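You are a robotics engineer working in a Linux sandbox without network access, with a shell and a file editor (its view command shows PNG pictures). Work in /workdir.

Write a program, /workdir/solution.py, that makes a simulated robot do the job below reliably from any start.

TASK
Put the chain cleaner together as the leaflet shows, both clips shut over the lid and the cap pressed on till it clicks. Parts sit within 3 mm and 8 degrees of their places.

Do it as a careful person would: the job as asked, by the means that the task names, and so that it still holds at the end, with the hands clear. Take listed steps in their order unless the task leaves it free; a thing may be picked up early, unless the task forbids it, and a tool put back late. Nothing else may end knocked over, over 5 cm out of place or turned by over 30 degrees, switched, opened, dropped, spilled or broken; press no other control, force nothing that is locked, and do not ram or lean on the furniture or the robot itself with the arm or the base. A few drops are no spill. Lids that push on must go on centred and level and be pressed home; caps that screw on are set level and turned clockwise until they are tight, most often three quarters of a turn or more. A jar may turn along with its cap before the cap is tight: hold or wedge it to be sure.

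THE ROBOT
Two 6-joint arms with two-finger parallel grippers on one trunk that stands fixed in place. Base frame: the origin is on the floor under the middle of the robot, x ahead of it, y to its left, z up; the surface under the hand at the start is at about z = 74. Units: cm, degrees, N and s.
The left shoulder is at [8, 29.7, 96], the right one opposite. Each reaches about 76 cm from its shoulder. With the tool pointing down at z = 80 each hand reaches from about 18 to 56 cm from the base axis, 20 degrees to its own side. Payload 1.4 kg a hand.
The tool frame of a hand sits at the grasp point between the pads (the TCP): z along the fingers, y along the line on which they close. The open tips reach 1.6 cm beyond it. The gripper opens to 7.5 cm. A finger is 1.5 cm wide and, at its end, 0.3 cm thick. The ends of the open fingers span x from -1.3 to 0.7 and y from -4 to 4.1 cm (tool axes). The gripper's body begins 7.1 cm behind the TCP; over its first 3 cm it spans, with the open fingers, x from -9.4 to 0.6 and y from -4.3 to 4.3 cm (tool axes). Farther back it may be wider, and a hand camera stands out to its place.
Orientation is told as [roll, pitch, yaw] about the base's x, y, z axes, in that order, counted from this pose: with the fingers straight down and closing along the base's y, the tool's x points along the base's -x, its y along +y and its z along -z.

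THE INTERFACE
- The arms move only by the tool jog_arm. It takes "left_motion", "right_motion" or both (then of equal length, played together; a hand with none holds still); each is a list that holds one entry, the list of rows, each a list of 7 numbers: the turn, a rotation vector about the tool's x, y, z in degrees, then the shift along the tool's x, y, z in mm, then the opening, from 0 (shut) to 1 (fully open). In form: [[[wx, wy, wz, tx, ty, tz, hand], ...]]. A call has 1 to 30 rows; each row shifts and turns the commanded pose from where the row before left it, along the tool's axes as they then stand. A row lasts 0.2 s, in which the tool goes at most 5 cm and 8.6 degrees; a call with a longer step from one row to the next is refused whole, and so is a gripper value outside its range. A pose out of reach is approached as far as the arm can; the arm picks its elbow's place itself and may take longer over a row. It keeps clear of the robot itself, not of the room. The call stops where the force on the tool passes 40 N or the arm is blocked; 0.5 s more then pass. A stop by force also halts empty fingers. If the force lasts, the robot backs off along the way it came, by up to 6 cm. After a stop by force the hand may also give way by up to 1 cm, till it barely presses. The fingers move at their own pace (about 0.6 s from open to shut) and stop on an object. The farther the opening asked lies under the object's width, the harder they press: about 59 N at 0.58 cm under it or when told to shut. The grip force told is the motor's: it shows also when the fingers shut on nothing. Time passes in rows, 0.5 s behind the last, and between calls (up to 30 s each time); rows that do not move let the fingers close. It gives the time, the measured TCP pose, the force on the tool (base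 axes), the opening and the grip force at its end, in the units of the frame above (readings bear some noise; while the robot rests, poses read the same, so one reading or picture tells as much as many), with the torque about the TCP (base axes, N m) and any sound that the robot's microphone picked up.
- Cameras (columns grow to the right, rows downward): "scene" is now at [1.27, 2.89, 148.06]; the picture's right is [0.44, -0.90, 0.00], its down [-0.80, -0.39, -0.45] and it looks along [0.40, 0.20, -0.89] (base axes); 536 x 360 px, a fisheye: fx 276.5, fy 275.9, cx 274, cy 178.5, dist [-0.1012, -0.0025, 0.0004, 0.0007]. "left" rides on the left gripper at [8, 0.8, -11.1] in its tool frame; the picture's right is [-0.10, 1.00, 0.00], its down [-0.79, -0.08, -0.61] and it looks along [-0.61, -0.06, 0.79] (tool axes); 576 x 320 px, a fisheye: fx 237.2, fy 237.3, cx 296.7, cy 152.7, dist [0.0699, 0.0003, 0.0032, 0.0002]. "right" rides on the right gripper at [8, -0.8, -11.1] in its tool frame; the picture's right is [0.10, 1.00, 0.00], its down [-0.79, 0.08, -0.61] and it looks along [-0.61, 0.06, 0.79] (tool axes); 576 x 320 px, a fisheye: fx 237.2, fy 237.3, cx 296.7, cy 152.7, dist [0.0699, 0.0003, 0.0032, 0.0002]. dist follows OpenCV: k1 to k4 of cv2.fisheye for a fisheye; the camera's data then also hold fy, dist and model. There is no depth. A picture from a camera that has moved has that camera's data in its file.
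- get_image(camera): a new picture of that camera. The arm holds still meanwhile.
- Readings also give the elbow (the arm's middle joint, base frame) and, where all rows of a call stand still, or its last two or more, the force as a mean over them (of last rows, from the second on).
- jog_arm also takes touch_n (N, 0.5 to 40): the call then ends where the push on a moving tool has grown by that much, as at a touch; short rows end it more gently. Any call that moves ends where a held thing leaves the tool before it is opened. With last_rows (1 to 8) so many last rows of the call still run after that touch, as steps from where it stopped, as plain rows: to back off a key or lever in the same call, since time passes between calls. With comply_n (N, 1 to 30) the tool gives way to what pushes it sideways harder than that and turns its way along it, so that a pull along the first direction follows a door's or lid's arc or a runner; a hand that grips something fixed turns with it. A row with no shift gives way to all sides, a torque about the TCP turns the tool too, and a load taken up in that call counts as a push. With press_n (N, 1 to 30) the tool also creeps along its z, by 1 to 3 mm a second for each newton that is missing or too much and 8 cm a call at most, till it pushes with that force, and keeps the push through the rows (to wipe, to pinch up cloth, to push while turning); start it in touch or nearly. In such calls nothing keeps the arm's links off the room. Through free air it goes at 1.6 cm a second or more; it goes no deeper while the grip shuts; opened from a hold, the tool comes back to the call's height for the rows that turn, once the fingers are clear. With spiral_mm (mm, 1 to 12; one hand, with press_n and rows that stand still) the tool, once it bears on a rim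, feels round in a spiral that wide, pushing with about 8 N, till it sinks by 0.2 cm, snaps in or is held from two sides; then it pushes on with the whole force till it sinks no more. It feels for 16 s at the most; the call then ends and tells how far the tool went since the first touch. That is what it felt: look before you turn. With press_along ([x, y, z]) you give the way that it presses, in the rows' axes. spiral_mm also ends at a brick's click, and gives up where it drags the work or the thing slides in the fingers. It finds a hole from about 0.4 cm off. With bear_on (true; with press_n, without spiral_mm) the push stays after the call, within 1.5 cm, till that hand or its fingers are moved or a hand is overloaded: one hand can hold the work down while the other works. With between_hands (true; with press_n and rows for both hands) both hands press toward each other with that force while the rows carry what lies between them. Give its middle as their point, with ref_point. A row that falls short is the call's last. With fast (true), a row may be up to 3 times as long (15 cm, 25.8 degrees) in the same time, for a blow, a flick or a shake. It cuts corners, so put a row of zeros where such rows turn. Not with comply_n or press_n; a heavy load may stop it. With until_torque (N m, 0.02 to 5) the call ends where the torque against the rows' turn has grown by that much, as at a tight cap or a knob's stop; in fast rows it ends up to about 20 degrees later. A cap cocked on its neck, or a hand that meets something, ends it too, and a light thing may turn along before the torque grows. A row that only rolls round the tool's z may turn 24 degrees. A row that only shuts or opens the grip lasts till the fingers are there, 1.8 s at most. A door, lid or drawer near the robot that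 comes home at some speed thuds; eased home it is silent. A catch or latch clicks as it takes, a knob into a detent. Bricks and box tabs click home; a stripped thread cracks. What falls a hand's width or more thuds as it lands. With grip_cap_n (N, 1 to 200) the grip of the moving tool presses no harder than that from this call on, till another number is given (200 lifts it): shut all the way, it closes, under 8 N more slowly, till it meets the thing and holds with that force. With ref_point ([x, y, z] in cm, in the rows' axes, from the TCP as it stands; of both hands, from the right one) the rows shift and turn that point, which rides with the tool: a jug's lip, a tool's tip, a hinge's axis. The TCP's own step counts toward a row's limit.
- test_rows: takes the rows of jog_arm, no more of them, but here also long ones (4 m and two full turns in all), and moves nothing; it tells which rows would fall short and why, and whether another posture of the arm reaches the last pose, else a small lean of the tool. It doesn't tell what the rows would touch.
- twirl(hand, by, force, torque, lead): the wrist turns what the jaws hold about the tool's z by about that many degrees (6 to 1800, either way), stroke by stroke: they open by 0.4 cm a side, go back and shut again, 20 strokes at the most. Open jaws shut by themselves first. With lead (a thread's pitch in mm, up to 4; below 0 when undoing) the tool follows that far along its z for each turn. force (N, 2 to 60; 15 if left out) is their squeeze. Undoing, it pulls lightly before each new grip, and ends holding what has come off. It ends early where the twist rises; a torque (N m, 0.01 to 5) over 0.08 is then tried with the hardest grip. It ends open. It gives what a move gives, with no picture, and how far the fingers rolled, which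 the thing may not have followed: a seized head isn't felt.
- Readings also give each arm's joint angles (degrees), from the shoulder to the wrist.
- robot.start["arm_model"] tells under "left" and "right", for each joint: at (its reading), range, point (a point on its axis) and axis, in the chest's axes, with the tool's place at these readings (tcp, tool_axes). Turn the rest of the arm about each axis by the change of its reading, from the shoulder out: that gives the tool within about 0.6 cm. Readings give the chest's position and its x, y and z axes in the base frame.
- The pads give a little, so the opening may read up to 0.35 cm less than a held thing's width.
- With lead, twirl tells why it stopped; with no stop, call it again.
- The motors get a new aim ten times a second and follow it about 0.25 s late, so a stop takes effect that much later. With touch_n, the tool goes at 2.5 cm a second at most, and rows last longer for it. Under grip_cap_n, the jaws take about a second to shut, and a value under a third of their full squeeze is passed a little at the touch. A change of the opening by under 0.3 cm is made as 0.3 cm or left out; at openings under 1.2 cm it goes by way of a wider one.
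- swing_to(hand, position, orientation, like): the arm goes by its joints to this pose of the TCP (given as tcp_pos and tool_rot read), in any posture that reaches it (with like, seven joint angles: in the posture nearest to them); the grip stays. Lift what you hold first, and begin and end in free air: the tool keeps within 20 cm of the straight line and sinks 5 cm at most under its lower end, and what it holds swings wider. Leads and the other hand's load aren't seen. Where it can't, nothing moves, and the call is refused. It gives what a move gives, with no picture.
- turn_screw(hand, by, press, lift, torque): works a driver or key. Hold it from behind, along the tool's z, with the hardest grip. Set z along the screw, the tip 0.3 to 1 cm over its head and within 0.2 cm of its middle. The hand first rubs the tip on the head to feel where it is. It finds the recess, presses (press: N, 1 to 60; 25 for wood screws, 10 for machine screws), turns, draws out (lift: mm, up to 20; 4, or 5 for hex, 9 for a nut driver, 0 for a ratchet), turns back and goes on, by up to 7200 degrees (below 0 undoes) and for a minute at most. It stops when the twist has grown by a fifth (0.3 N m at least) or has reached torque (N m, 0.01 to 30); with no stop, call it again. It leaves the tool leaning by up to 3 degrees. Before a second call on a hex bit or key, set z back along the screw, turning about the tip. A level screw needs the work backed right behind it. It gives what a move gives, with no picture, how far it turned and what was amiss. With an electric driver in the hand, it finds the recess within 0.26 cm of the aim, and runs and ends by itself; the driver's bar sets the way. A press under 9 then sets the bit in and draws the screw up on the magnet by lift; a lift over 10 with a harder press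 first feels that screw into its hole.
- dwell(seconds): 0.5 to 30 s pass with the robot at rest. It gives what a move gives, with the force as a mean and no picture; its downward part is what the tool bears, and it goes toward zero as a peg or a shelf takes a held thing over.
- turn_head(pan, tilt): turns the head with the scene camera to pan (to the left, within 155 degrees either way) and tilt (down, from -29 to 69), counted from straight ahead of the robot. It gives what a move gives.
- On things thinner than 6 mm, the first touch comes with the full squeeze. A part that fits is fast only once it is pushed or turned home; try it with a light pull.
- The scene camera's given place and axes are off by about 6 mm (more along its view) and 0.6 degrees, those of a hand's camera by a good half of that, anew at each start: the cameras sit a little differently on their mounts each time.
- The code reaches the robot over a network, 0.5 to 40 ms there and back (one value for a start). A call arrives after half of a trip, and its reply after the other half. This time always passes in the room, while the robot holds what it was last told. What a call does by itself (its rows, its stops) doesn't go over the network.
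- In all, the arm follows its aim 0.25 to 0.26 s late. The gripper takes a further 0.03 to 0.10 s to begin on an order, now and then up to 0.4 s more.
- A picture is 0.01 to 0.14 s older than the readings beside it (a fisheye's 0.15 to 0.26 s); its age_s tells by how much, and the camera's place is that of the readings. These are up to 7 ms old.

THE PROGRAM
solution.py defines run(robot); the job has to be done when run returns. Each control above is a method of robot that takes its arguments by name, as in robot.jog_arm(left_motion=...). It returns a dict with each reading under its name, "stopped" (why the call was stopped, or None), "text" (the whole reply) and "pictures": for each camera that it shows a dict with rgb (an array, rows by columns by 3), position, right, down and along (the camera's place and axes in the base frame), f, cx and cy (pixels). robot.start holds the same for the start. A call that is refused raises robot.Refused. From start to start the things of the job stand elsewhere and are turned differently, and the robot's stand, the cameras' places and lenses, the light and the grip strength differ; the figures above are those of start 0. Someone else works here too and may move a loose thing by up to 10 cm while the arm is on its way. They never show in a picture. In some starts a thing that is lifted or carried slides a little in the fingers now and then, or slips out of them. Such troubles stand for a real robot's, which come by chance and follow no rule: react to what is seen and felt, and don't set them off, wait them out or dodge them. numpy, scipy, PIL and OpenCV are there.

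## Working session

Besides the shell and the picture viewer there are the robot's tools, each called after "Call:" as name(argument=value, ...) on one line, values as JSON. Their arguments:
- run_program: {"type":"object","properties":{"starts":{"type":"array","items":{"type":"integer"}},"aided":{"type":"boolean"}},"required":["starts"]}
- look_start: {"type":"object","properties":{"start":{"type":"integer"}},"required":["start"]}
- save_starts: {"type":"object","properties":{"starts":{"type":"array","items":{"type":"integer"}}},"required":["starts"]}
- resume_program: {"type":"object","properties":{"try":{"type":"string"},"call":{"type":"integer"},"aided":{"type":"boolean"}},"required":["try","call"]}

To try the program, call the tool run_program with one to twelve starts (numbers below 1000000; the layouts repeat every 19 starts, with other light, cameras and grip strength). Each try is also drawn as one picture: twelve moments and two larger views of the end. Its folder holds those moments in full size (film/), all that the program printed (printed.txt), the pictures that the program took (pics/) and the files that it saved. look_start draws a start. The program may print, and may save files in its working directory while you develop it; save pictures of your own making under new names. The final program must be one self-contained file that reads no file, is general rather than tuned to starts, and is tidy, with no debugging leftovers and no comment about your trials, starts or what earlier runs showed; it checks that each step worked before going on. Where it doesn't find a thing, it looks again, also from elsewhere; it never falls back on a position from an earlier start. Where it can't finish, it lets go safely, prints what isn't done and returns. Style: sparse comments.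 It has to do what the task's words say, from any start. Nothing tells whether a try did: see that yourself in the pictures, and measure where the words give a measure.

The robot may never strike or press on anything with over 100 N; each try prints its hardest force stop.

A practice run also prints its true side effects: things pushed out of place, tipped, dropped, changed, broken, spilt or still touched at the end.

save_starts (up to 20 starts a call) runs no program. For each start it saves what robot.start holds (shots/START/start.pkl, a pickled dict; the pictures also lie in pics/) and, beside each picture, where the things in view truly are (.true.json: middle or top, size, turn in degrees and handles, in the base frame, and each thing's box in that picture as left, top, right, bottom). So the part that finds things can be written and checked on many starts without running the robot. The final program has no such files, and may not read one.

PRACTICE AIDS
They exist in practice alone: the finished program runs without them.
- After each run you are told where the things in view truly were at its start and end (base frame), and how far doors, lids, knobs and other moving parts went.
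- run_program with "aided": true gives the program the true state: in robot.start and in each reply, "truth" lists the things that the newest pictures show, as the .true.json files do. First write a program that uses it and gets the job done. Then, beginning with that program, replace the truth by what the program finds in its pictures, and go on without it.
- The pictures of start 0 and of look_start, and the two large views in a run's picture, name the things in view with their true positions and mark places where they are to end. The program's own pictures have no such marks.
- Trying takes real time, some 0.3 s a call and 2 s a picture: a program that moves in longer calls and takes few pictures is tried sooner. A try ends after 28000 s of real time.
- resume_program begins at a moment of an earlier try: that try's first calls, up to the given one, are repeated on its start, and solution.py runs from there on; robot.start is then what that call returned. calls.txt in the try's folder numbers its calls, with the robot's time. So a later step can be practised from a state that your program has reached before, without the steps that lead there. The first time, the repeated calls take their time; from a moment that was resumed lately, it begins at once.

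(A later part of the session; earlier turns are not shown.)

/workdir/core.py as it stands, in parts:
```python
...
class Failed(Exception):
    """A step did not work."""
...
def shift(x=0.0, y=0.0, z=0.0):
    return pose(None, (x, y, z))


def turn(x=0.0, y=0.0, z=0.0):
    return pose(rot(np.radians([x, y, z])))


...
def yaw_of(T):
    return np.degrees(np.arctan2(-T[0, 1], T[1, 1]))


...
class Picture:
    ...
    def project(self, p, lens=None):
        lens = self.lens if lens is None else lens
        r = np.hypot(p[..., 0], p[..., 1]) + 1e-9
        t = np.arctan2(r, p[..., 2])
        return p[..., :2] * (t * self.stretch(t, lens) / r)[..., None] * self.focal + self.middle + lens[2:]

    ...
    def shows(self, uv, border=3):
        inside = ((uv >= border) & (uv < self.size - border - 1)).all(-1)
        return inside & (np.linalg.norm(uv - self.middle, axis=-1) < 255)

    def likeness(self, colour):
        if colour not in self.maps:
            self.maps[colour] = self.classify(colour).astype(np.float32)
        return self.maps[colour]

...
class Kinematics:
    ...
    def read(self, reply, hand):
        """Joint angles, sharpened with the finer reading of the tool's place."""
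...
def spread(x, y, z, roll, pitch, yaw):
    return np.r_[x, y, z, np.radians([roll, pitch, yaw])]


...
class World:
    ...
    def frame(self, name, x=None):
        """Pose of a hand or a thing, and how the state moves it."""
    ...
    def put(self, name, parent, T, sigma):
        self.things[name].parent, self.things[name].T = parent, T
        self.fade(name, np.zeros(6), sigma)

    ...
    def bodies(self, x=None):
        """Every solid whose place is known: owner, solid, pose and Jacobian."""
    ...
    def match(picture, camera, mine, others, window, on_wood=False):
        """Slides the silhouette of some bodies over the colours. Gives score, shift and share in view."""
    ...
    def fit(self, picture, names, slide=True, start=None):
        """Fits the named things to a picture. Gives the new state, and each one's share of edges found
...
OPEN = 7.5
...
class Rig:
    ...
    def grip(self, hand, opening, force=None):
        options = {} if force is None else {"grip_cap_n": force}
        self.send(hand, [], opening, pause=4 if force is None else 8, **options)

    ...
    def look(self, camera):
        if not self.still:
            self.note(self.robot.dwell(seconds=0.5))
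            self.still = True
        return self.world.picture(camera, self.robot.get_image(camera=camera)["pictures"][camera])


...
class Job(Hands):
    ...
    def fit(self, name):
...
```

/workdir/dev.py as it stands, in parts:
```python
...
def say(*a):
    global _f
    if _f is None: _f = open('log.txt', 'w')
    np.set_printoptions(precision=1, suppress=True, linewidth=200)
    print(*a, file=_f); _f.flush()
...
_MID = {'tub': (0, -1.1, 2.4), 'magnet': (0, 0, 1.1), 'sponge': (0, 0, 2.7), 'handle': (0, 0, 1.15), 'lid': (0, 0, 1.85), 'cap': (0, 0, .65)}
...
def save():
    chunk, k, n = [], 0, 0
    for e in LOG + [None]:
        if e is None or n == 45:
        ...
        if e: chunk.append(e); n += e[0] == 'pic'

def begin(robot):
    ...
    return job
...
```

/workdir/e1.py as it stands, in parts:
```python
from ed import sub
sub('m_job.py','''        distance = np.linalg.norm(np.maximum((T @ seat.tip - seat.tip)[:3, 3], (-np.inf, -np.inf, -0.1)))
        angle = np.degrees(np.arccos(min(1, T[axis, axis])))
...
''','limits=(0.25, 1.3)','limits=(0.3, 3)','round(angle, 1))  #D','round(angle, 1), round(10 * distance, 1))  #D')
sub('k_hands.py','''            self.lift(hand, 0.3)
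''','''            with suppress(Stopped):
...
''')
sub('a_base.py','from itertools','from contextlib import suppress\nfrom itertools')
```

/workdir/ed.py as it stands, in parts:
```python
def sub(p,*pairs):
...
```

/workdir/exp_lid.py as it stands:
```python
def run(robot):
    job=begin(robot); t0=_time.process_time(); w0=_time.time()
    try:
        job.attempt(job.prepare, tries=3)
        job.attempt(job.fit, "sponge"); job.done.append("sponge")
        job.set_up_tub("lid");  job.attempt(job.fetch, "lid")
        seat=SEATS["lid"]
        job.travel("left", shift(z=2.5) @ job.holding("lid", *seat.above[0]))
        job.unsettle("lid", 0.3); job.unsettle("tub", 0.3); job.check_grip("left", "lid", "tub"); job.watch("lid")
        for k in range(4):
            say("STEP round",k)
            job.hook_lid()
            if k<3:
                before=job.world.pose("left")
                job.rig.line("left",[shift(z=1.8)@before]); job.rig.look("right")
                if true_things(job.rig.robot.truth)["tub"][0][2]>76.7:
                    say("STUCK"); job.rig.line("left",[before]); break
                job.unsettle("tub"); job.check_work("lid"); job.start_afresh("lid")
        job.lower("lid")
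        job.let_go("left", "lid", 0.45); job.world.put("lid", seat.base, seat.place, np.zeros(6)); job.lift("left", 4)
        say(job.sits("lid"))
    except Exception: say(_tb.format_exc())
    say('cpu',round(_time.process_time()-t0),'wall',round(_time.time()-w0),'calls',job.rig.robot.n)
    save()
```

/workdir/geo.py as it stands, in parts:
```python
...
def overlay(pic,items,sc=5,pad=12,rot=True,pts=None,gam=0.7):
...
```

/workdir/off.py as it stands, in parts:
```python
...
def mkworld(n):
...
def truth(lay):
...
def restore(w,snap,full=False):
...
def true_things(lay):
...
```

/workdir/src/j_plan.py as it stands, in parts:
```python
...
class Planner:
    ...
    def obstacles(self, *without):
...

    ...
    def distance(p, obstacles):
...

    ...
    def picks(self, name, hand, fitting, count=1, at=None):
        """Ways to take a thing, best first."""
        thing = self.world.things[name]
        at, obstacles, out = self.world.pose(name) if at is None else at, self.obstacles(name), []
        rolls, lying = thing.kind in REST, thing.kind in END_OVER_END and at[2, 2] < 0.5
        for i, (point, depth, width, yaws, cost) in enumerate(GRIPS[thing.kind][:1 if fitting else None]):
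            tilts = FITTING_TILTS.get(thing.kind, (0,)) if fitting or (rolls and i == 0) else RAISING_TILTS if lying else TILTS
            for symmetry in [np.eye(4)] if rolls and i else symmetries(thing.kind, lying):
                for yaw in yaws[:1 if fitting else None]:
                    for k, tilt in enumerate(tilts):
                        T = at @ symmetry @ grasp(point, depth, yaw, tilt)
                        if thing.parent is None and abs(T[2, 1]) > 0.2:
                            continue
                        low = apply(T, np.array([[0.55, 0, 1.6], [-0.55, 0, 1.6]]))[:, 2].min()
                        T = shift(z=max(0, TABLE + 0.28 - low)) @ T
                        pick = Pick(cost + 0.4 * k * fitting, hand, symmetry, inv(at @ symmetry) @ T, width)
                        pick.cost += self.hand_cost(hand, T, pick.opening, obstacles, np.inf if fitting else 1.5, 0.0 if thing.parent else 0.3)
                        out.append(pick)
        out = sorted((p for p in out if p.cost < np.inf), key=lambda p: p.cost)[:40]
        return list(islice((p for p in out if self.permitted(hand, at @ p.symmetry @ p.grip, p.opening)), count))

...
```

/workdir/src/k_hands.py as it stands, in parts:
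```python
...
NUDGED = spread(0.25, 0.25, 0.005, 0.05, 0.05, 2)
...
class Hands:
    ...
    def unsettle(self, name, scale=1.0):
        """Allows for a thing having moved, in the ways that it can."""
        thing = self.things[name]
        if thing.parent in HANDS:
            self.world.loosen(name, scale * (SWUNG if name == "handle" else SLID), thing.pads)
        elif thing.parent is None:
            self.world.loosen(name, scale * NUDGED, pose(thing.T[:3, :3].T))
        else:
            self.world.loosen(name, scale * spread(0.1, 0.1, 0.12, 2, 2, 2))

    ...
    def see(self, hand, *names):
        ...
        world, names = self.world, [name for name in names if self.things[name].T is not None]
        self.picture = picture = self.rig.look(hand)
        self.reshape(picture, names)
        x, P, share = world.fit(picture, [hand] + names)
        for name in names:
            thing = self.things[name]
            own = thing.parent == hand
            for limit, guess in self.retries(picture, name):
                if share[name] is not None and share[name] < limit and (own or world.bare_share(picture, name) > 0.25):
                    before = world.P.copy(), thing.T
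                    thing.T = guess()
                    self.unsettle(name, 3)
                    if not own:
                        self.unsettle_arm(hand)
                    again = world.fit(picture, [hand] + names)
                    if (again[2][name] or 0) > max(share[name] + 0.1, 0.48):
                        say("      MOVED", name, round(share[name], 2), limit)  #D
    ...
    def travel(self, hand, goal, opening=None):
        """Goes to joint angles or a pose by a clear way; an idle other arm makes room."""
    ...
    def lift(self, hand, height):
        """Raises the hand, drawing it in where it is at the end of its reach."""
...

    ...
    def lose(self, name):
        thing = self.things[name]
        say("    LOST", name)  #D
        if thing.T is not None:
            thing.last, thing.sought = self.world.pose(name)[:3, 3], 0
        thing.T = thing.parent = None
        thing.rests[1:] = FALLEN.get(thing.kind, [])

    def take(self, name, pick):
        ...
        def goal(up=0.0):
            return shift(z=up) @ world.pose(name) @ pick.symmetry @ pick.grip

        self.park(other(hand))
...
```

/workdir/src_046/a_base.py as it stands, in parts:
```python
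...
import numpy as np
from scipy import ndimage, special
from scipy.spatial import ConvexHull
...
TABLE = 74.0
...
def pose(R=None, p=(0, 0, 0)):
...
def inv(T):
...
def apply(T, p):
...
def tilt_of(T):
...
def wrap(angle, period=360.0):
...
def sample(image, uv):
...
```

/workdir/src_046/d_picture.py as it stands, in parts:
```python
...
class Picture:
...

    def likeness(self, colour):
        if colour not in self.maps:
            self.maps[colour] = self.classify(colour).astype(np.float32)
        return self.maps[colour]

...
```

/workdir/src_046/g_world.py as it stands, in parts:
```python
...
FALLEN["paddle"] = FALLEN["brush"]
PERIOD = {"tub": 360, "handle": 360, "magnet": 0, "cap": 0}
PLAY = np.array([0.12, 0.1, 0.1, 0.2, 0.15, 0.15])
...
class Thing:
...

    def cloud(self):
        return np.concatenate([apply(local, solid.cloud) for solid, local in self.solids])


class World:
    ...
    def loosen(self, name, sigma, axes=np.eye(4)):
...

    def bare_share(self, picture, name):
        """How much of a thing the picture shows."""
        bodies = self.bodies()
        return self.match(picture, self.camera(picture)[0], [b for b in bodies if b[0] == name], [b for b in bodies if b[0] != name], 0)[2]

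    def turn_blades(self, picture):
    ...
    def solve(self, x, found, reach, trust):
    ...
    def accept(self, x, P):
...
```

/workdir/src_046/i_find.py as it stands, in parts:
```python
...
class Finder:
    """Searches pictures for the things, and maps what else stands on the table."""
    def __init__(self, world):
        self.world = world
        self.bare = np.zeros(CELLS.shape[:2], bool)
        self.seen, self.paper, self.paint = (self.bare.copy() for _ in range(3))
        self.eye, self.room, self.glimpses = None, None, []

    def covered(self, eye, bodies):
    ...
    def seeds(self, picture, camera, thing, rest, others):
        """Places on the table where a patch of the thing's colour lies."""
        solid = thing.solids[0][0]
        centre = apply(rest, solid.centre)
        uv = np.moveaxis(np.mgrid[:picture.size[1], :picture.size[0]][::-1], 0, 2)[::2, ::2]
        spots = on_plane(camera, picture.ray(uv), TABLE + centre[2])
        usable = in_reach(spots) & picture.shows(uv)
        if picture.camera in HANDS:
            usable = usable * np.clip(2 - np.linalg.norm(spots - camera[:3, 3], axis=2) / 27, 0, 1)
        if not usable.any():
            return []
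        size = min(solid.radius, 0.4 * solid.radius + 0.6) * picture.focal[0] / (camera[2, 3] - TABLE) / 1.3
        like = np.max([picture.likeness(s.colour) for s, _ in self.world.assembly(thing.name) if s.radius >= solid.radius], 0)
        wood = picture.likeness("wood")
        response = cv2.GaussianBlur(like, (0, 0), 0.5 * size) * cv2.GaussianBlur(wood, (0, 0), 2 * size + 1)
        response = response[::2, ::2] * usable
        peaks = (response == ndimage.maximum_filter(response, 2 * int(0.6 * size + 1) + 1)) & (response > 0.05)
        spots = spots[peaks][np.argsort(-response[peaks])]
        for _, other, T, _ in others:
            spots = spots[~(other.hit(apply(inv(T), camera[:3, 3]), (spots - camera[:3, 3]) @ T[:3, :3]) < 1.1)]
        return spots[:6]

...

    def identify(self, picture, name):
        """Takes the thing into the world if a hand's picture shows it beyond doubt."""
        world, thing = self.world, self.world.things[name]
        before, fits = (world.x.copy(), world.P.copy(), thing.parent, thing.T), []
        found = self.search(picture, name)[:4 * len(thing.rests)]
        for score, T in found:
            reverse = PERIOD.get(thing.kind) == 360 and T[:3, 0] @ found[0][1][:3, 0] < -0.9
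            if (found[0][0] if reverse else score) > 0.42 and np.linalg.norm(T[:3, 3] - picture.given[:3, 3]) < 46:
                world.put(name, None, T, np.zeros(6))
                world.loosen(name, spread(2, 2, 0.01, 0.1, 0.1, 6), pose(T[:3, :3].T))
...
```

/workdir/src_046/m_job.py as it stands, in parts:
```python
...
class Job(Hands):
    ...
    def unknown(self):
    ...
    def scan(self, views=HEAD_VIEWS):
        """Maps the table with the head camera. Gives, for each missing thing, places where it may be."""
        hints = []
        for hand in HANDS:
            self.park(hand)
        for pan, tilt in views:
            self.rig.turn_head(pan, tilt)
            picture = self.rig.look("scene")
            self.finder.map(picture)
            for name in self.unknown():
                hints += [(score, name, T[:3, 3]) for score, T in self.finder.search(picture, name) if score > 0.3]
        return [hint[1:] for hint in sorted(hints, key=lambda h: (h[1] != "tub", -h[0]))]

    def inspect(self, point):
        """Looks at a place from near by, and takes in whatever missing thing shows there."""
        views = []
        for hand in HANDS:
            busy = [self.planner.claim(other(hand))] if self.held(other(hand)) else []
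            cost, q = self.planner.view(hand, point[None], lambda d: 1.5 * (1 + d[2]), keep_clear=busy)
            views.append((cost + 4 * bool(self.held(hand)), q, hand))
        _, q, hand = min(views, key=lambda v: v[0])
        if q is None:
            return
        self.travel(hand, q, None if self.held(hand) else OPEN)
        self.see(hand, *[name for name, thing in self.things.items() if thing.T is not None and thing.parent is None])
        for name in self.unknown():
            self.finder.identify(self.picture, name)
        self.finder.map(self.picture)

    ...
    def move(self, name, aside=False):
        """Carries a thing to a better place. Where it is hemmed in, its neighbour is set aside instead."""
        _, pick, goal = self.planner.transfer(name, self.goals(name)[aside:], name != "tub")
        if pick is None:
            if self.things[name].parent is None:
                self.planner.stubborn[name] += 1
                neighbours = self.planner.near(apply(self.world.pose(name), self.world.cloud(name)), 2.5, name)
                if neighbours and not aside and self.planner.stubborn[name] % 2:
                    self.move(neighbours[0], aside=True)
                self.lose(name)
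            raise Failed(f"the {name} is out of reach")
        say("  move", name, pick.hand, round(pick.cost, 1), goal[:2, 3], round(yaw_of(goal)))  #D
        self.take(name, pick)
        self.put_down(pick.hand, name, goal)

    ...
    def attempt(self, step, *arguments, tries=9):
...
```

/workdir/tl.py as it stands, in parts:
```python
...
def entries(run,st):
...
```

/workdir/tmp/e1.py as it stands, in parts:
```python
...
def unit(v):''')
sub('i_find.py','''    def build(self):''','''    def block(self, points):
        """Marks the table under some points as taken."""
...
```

```bash
cd /workdir && export OMP_NUM_THREADS=1 OPENBLAS_NUM_THREADS=1; python3 - <<'E'
from ed import sub
sub('a_base.py',"from scipy import ndimage, special","from scipy import ndimage, optimize, special")
sub('i_find.py',
"        self.eye, self.room, self.glimpses = None, None, []\n","        self.eye, self.room, self.glimpses, self.views = None, None, [], []\n",
"""    def identify(self, picture, name):
""","""    def lean(self, thing):
        \"\"\"The pose near its last place, at any height and slant, on which the latest close views agree.\"\"\"
        def misfit(v):
            turns, total = Rotation.from_euler("xyz", v[3:].T, True).as_matrix(), 0
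            for (solid, _), weight in zip(thing.solids, (1, 0.25)):
                p = solid.points[::len(solid.points) // int(70 * weight)] @ turns.swapaxes(1, 2) + v[:3].T[:, None]
                for picture, camera in self.views[-5:]:
                    uv = picture.project(apply(inv(camera), p))
                    like = sample(cv2.blur(picture.likeness(solid.colour), (5, 5)), uv)
                    total -= weight * np.where(picture.shows(uv), like, 0.5).mean(1)
            return total

        x, y, _ = thing.last
        bounds = (x - 12, x + 12), (y - 12, y + 12), (TABLE, TABLE + 7), (-55, 55), (-40, 40), (-20, 200)
        v = optimize.differential_evolution(misfit, bounds, "currenttobest1bin", 80, 60, 0, polish=False, updating="deferred", vectorized=True).x
        return pose(Rotation.from_euler("xyz", v[3:], True).as_matrix(), v[:3])

    def identify(self, picture, name):
""")
E
./build.sh; cat > t90.py <<'E'
from tl import *
import time
for run,st,ns,last in (('037',37,(449,463,492,514,560),None),('046',104,(512,514,516,518,532,583),None)):
    w=mkworld(st); F=Finder(w); V=[]
    for e in entries(run,st):
        if e[0]=='pic' and e[5] in ns:
            restore(w,e[6] if len(e)>6 else e[3],True); p=w.picture(e[1],e[2]); V.append((p,w.camera(p)[0],e)); tr=true_things(e[4])
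            if last is None: last=w.pose('lid')[:3,3]; off=apply(w.pose('tub'),np.array(_MID['tub']))-tr['tub'][0]; truth=tr['lid']
        if (e[5] if e[0]=='pic' else e[4])>max(ns): break
    lid=w.things['lid']; lid.last=last; print('last',last,'truth',truth)
    for idx in ((0,1),(0,1,2),(1,2,3),(1,2,4),(0,1,2,3,4),(0,1,2,3,4)):
        F.views=[V[i][:2] for i in idx]; t=time.time(); T=F.lean(lid); t=time.time()-t
        s=f"{idx} {apply(T,np.array(_MID['lid']))-off-truth[0]} {wrap(np.degrees(np.arctan2(T[1,0],T[0,0]))-truth[1],180):.0f} {tilt_of(T):.0f} {T[2,:2]} {t:.0f}s |"
        for i in idx[-2:]:
            p,_,e=V[i]; restore(w,e[6] if len(e)>6 else e[3],True); w.put('lid',None,T,spread(.4,.4,.4,4,3,3)); x,P,sh=w.fit(p,['lid']); U=w.frame('lid',x)[0]
            B=w.bodies(x); sc=w.match(p,w.camera(p,x)[0],[b for b in B if b[0]=='lid'],[b for b in B if b[0]!='lid'],0)
            s+=f" {apply(U,np.array(_MID['lid']))-off-truth[0]} {tilt_of(U):.0f} sh {sh['lid'] or 0:.2f} sc {sc[0]:.2f} {sc[2]:.2f};"
        print(s)
E
python3 t90.py
```

```text
Traceback (most recent call last):
  File "/workdir/t90.py", line 8, in <module>
    if last is None: last=w.pose('lid')[:3,3]; off=apply(w.pose('tub'),np.array(_MID['tub']))-tr['tub'][0]; truth=tr['lid']
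                          ~~~~~~^^^^^^^
  File "/workdir/core.py", line 547, in pose
    return self.frame(name)[0]
           ~~~~~~~~~~^^^^^^
  File "/workdir/core.py", line 531, in frame
    raise Moved(f"the {name} is not where it was")
core.Moved: the lid is not where it was
```

```bash
cd /workdir && export OMP_NUM_THREADS=1 OPENBLAS_NUM_THREADS=1; sed -i "s/last=w.pose('lid')\[:3,3\];/last=tr['lid'][0]+(4,-4,0);/" t90.py; python3 t90.py
```

```text
Traceback (most recent call last):
  File "/workdir/t90.py", line 8, in <module>
    if last is None: last=tr['lid'][0]+(4,-4,0); off=apply(w.pose('tub'),np.array(_MID['tub']))-tr['tub'][0]; truth=tr['lid']
                                                                                  ^^^^
NameError: name '_MID' is not defined
```

```bash
cd /workdir && export OMP_NUM_THREADS=1 OPENBLAS_NUM_THREADS=1; sed -i "s/^import time/import time; from rv import _MID/" t90.py; python3 t90.py
```

```text
last [36.3  9.  78.5] truth (array([32.3, 13. , 78.5]), -43.0, 31)Traceback (most recent call last):
  File "/workdir/t90.py", line 12, in <module>
    F.views=[V[i][:2] for i in idx]; t=time.time(); T=F.lean(lid); t=time.time()-t
                                                      ~~~~~~^^^^^
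  File "/workdir/core.py", line 1147, in lean
    v = optimize.differential_evolution(misfit, bounds, "currenttobest1bin", 80, 60, 0, polish=False, updating="deferred", vectorized=True).x
        ~~~~~~~~~~~~~~~~~~~~~~~~~~~~~~~^^^^^^^^^^^^^^^^^^^^^^^^^^^^^^^^^^^^^^^^^^^^^^^^^^^^^^^^^^^^^^^^^^^^^^^^^^^^^^^^^^^^^^^^^^^^^^^^^^^^
    return fun(*args, **kwargs)
    with DifferentialEvolutionSolver(func, bounds, args=args,
         ~~~~~~~~~~~~~~~~~~~~~~~~~~~^^^^^^^^^^^^^^^^^^^^^^^^^
                                     strategy=strategy,
                                     ^^^^^^^^^^^^^^^^^^
    ...<11 lines>...
                                     integrality=integrality,
                                     ^^^^^^^^^^^^^^^^^^^^^^^^
                                     vectorized=vectorized) as solver:
                                     ^^^^^^^^^^^^^^^^^^^^^^
    raise ValueError("Please select a valid mutation strategy")
ValueError: Please select a valid mutation strategy
```

```bash
cd /workdir && export OMP_NUM_THREADS=1 OPENBLAS_NUM_THREADS=1; python3 - <<'E'
from ed import sub
import re
sub('a_base.py',"from scipy import ndimage, optimize, special","from scipy import ndimage, special")
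s=open('src/i_find.py').read()
a=s.index("    def lean("); b=s.index("    def identify(")
s=s[:a]+'''    def lean(self, thing):
        """The pose near its last place, at any height and slant, on which the latest close views agree."""
        random, (x, y, _) = np.random.default_rng(len(self.views)), thing.last
        low, high = np.array([(x - 12, y - 12, TABLE, -55, -40, -20), (x + 12, y + 12, TABLE + 7, 55, 40, 200)])
        tries = random.uniform(low, high, (3000, 6))
        for size in np.geomspace(0.1, 0.005, 25):
            turns, score = Rotation.from_euler("xyz", tries[:, 3:], degrees=True).as_matrix(), 0
            for (solid, _), count in zip(thing.solids, (64, 16)):
                p = solid.points[::len(solid.points) // count] @ turns.swapaxes(1, 2) + tries[:, None, :3]
                for picture, camera in self.views[-5:]:
                    uv = picture.project(apply(inv(camera), p))
                    score += np.where(picture.shows(uv), sample(cv2.blur(picture.likeness(solid.colour), (5, 5)), uv), 0.5).sum(1)
            best = np.argsort(-score)[:40]
            T = pose(turns[best[0]], tries[best[0], :3])
            tries = np.clip(random.normal(tries[best.repeat(15)], size * (high - low)), low, high)
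        return T

'''+s[b:]
open('src/i_find.py','w').write(s)
E
./build.sh; python3 t90.py
```

```text
last [36.3  9.  78.5] truth (array([32.3, 13. , 78.5]), -43.0, 31)
(0, 1) [ 0.8 -2.1 -2.6] -9 60 [ 0.5 -0.7] 0s | [ 0.7 -2.3 -2. ] 59 sh 0.15 sc 0.52 0.96; [ 1.4 -2.4 -2.2] 61 sh 0.34 sc 0.60 1.00;
(0, 1, 2) [ 0.5 -2.1 -2.8] -12 61 [ 0.6 -0.7] 1s | [ 1.4 -2.6 -2.5] 63 sh 0.35 sc 0.52 1.00; [ 0.8 -2.6 -2.6] 59 sh 0.33 sc 0.49 0.99;
(1, 2, 3) [-0.2 -0.1 -3.1] -4 49 [ 0.6 -0.4] 1s | [-0.6 -0.5 -2.5] 42 sh 0.43 sc 0.60 0.88; [-0.  -0.3 -3.1] 48 sh 0.64 sc 0.00 0.00;
(1, 2, 4) [-0.  -0.1 -3.3] -1 51 [ 0.6 -0.4] 1s | [-1.2 -1.2 -3. ] 52 sh 0.40 sc 0.56 0.99; [ 0.9 -0.8 -2.9] 50 sh 0.13 sc 0.48 0.91;
(0, 1, 2, 3, 4) [ 0.1 -0.3 -1.8] -1 30 [ 0.2 -0.5] 1s | [ 0.2 -0.3 -1.7] 31 sh 0.90 sc 0.74 0.03; [ 0.1 -0.6 -1.4] 35 sh 0.64 sc 0.80 0.88;
(0, 1, 2, 3, 4) [ 0.2 -0.8 -2.7] -1 56 [ 0.2 -0.8] 1s | [-0.1 -0.7 -2.8] 56 sh 0.65 sc 0.00 0.00; [ 0.1 -1.6 -2.6] 60 sh 0.59 sc 0.66 0.95;
last [34.8 -4.5 78.7] truth (array([30.8, -0.5, 78.7]), -89.0, 26)
(0, 1) [ 0.2 -1.7 -3.1] -2 33 [0.3 0.4] 0s | [ 0.1 -1.8 -2.4] 27 sh 0.30 sc 0.71 0.97; [ 0.3 -2.1 -1.9] 27 sh 0.35 sc 0.69 0.98;
(0, 1, 2) [ 0.5 -1.7 -2.7] 3 55 [0.4 0.7] 1s | [ 0.7 -2.5 -1.3] 50 sh 0.33 sc 0.59 1.00; [ 1.8 -2.2 -1.8] 53 sh 0.34 sc 0.54 0.98;
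(1, 2, 3) [ 0.3 -1.5 -2.2] 8 61 [0.6 0.6] 1s | [-0.  -0.9 -2.3] 59 sh 0.36 sc 0.47 0.99; [ 1.  -2.5 -1.4] 55 sh 0.16 sc 0.46 0.97;
(1, 2, 4) [ 0.4 -2.  -2.9] 3 57 [0.4 0.7] 1s | [ 1.8 -2.3 -1.8] 53 sh 0.34 sc 0.53 0.99; [ 1.2 -2.5 -2.2] 54 sh 0.35 sc 0.58 0.91;
(0, 1, 2, 3, 4) [ 0.3 -1.5 -2.3] 8 61 [0.6 0.6] 1s | [ 1.  -2.6 -1.6] 56 sh 0.16 sc 0.47 0.97; [ 0.8 -2.3 -1.3] 54 sh 0.31 sc 0.67 0.93;
(0, 1, 2, 3, 4) [ 0.4 -1.6 -2.5] 8 60 [0.6 0.6] 1s | [ 1.1 -2.6 -1.7] 56 sh 0.16 sc 0.47 0.97; [ 0.8 -2.4 -1.4] 54 sh 0.29 sc 0.66 0.93;
```

```bash
cd /workdir && export OMP_NUM_THREADS=1 OPENBLAS_NUM_THREADS=1; python3 - <<'E'
s=open('src/i_find.py').read()
a=s.index("    def lean("); b=s.index("    def identify(")
s=s[:a]+'''    def lean(self, thing):
        """The pose near its last place, at any height and slant, that covers most of its colours in the latest views."""
        layers, (x, y, _) = [], thing.last
        for picture, camera in self.views[-5:]:
            uv = picture.pixels()[::2, ::2]
            for (solid, _), weight in zip(thing.solids, (1, 5)):
                gain = weight * (picture.likeness(solid.colour)[::2, ::2] - 0.45) * picture.shows(uv)
                layers.append((picture, inv(camera), solid.points[::len(solid.points) // 60 + 1], np.float32(gain)))

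        def judge(choice):
            T, score = shift(*choice[:3]) @ turn(z=choice[5]) @ turn(*choice[3:5]), 0
            for picture, view, points, gain in layers:
                outline = cv2.convexHull(np.int32(8 * picture.project(apply(view @ T, points))))
                score += np.vdot(cv2.fillConvexPoly(np.zeros_like(gain), outline, 1, shift=4), gain)
            return score, T, choice

        random = np.random.default_rng(len(self.views))
        low, high = np.array([(x - 12, y - 12, TABLE, -55, -40, -30), (x + 12, y + 12, TABLE + 7, 55, 40, 210)])
        found = [judge(random.uniform(low, high)) for _ in range(1500)]
        for size in np.geomspace(0.1, 0.006, 20):
            found = sorted(found, key=lambda t: -t[0])[:20]
            found += [judge(np.clip(random.normal(choice, size * (high - low)), low, high)) for _, _, choice in found * 10]
        return max(found, key=lambda t: t[0])[1]

'''+s[b:]
s=s.replace("uv = np.moveaxis(np.mgrid[:picture.size[1], :picture.size[0]][::-1], 0, 2)[::2, ::2]","uv = picture.pixels()[::2, ::2]")
open('src/i_find.py','w').write(s)
from ed import sub
sub('d_picture.py',"    def likeness(self, colour):","""    def pixels(self):
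        return np.moveaxis(np.mgrid[:self.size[1], :self.size[0]][::-1], 0, 2)

    def likeness(self, colour):""")
E
./build.sh; python3 t90.py
```

```text
last [36.3  9.  78.5] truth (array([32.3, 13. , 78.5]), -43.0, 31)
(0, 1) [ 0.1  0.  -0.6] -0 15 [ 0.2 -0.2] 1s | [ 0.2  0.2 -0.3] 17 sh 0.51 sc 0.75 0.92; [-0.1  0.  -0.5] 19 sh 0.64 sc 0.82 0.76;
(0, 1, 2) [ 0.   0.  -0.4] -0 26 [ 0.2 -0.4] 2s | [ 0. -0. -0.] 31 sh 0.85 sc 0.84 0.76; [-0.1 -0.  -0. ] 31 sh 0.94 sc 0.85 0.87;
(1, 2, 3) [-0.1  0.1 -0.3] -1 28 [ 0.2 -0.4] 2s | [-0.1  0.  -0. ] 31 sh 0.93 sc 0.85 0.87; [-0.3 -0.3 -0.2] 29 sh 0.52 sc 0.00 0.00;
(1, 2, 4) [-0.   0.1 -0.1] -0 23 [ 0.2 -0.4] 3s | [-0.1  0.   0. ] 31 sh 0.93 sc 0.85 0.87; [-0.  -0.1 -0. ] 31 sh 0.96 sc 0.88 0.83;
(0, 1, 2, 3, 4) [-0.   0.  -0.2] -1 23 [ 0.2 -0.3] 4s | [-0.2 -0.4 -0.2] 24 sh 0.61 sc 0.00 0.00; [-0.  -0.1  0. ] 31 sh 0.95 sc 0.88 0.83;
(0, 1, 2, 3, 4) [-0.1  0.1 -0.3] -1 21 [ 0.2 -0.3] 4s | [-0.1 -0.4 -0.2] 21 sh 0.62 sc 0.00 0.00; [-0.  -0.1  0. ] 30 sh 0.96 sc 0.87 0.83;
last [34.8 -4.5 78.7] truth (array([30.8, -0.5, 78.7]), -89.0, 26)
(0, 1) [-0.  -0.5 -0.9] -4 19 [0.2 0.3] 2s | [-0.1 -0.1 -0. ] 26 sh 0.92 sc 0.93 0.90; [ 0.1 -0.4 -0.5] 25 sh 0.57 sc 0.91 0.92;
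(0, 1, 2) [-0.   0.   0.2] -0 27 [0.3 0.3] 3s | [-0.1 -0.   0.2] 26 sh 0.93 sc 0.90 0.89; [-0.1 -0.   0.2] 26 sh 0.95 sc 0.92 0.92;
(1, 2, 3) [ 0.1 -0.1 -0.3] -3 25 [0.3 0.3] 3s | [-0.1 -0.1  0.1] 26 sh 0.94 sc 0.92 0.92; [-0.  -0.1 -0. ] 25 sh 0.98 sc 0.94 0.89;
(1, 2, 4) [-0.  -0.1 -0.1] -1 28 [0.3 0.4] 3s | [-0.1 -0.1  0.1] 26 sh 0.94 sc 0.92 0.92; [-0.1 -0.   0.1] 27 sh 0.95 sc 0.92 0.62;
(0, 1, 2, 3, 4) [-0.  -0.1 -0.2] -2 28 [0.3 0.4] 4s | [-0.1 -0.1  0. ] 26 sh 0.98 sc 0.94 0.89; [-0.1 -0.   0.1] 27 sh 0.94 sc 0.92 0.63;
(0, 1, 2, 3, 4) [-0.1 -0.2 -0.1] -2 27 [0.2 0.4] 3s | [-0.1 -0.1  0. ] 26 sh 0.98 sc 0.94 0.89; [-0.1 -0.1  0.1] 26 sh 0.94 sc 0.92 0.63;
```

```bash
cd /workdir && export OMP_NUM_THREADS=1 OPENBLAS_NUM_THREADS=1; python3 - <<'E'
from ed import sub
sub('i_find.py',
"""    def identify(self, picture, name):
""","""    def identify_leaning(self, picture, name):
        \"\"\"Takes a dropped thing into the world if it has come to rest on others.\"\"\"
        world, thing = self.world, self.world.things[name]
        self.views.append((picture, world.camera(picture)[0]))
        if len(self.views) > 2:
            world.put(name, None, self.lean(thing), spread(0.4, 0.4, 0.4, 5, 3, 3))
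            x, P, share = world.fit(picture, [name], False, world.fit(picture, [name])[0])
            T, (score, _, shown) = world.frame(name, x)[0], world.overlay(picture, name, x)
            say("      leaning", T[:3, 3], round(yaw_of(T)), round(tilt_of(T)), share[name], score, shown)  #D
            if T[2, 3] > PROPPED and shown > 0.6 and (share[name] or 0) + score > 1.5:
                world.accept(x, P)
            else:
                thing.T = None
                self.glimpses += [(name, T[:3, 3])] * bool(score > 0.6)

    def identify(self, picture, name):
""")
sub('g_world.py',
"""    def bare_share(self, picture, name):
        \"\"\"How much of a thing the picture shows.\"\"\"
        bodies = self.bodies()
        return self.match(picture, self.camera(picture)[0], [b for b in bodies if b[0] == name], [b for b in bodies if b[0] != name], 0)[2]
""","""    def overlay(self, picture, name, x=None):
        \"\"\"How well a thing matches the picture where it is thought to be.\"\"\"
        bodies = self.bodies(x)
        return self.match(picture, self.camera(picture, x)[0], [b for b in bodies if b[0] == name], [b for b in bodies if b[0] != name], 0)
""",
"""PERIOD = {""","""PROPPED = TABLE + 0.5
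PERIOD = {""",
"""    def cloud(self):
        return np.concatenate([apply(local, solid.cloud) for solid, local in self.solids])
""","""    def leans(self):
        return self.kind == "lid" and self.parent is None and self.T[2, 3] > PROPPED

    def cloud(self):
        return np.concatenate([apply(local, solid.cloud) for solid, local in self.solids])
""")
sub('k_hands.py',
"world.bare_share(picture, name) > 0.25","world.overlay(picture, name)[2] > 0.25",
"""        elif thing.parent is None:
            self.world.loosen(name, scale * NUDGED""","""        elif thing.leans():
            self.world.loosen(name, spread(0.1, 0.1, 0.1, 2, 1, 1))
        elif thing.parent is None:
            self.world.loosen(name, scale * NUDGED""",
"""            thing.last, thing.sought = self.world.pose(name)[:3, 3], 0
""","""            thing.last, thing.sought, self.finder.views = self.world.pose(name)[:3, 3], 0, []
""",
"""            return shift(z=up) @ world.pose(name) @ pick.symmetry @ pick.grip
""","""            T = world.pose(name) @ pick.symmetry @ pick.grip
            return shift(z=up) @ T @ shift(y=-up * T[2, 1] * thing.leans())
""")
sub('j_plan.py',"if thing.parent is None and abs(T[2, 1]) > 0.2:","if thing.parent is None and abs(T[2, 1]) > 0.2 and not thing.leans():")
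sub('m_job.py',
"""        for name in self.unknown():
            self.finder.identify(self.picture, name)
        self.finder.map""","""        if self.lid_dropped(point):
            self.finder.identify_leaning(self.picture, "lid")
        for name in self.unknown():
            self.finder.identify(self.picture, name)
        self.finder.map""",
"""    def inspect(self, point):
        \"\"\"Looks at a place from near by, and takes in whatever missing thing shows there.\"\"\"
        views = []
""","""    def lid_dropped(self, near):
        lid = self.things["lid"]
        return lid.T is None and lid.last is not None and np.linalg.norm((lid.last - near)[:2]) < 15

    def inspect(self, point):
        \"\"\"Looks at a place from near by, and takes in whatever missing thing shows there.\"\"\"
        views, point = [], point + (0, 0, 4 * self.lid_dropped(point))
""",
"if neighbours and not aside and self.planner.stubborn[name] % 2:","if neighbours and not aside and self.planner.stubborn[name] % 2 and not self.things[name].leans():")
E
grep -n bare_share src/* *.py | grep -v "^core\|^solution\|^final" | head -3
cat > exp_drop.py <<'E'
exec(open('/workdir/exp.py').read().split('def run')[0])
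def run(robot):
    job=begin(robot); t0=_time.process_time(); w0=_time.time()
    rng=np.random.default_rng(int(abs(robot.start['left_tcp_pos'][0]*1000)))
    try:
        job.attempt(job.prepare, tries=3)
        for n in ("sponge","paddle","handle"): job.attempt(job.fit, n); job.done.append(n)
        for k in range(4):
            job.attempt(job.fetch, "lid")
            tub=job.world.pose("tub"); lid=job.things["lid"]; P=job.planner
            while True:
                T=tub@shift(rng.uniform(-3,9),rng.uniform(-6,6))@turn(z=rng.uniform(-50,50))
                h=next(h for h in np.arange(0.5,9,.5) if P.distance(apply(shift(z=h)@T,lid.cloud()),P.obstacles("left")).min()>1.0)
                T=shift(z=h+1)@T
                if h>3 and job.rig.solve("left",T@inv(lid.T),3) is not None: break
            job.travel("left",T@inv(lid.T)); job.rig.grip("left",OPEN); job.lose("lid"); job.lift("left",3); job.rig.look("left")
            say("DROPPED",k,true_things(job.rig.robot.truth).get("lid"),true_things(job.rig.robot.truth).get("tub"))
            if true_things(job.rig.robot.truth).get("lid",(0,0,0))[2]>60: raise Failed("overturned")
        job.attempt(job.fit,"lid",tries=3); say("ALL DONE")
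    except Exception: say(_tb.format_exc())
    say('cpu',round(_time.process_time()-t0),'wall',round(_time.time()-w0),'calls',job.rig.robot.n)
    save()
E
sed -i 1d exp_drop.py; sed -i 's/job.attempt(job.fetch, "lid")/job.attempt(job.fetch, "lid", tries=3)/' exp_drop.py; ./build.sh exp_drop.py; cat tmp/m2.txt
```

```text
t44.py:13:        if w.bare_share(pic,'handle')>0.7: K.append(d)
0 ('043', '79') OK {} moves 4 tall [7.3, "('magnet',)"] shoved before (1,) to [32.2 14.3] -31 44
1 ('043', '80') OK {} moves 4 tall [4.6, "('magnet',)"] shoved before ('sponge',) to [41.2 28.9] -25 48
2 ('043', '81') OK {} moves 2 tall [3.4, "('sponge',)"]  43
```

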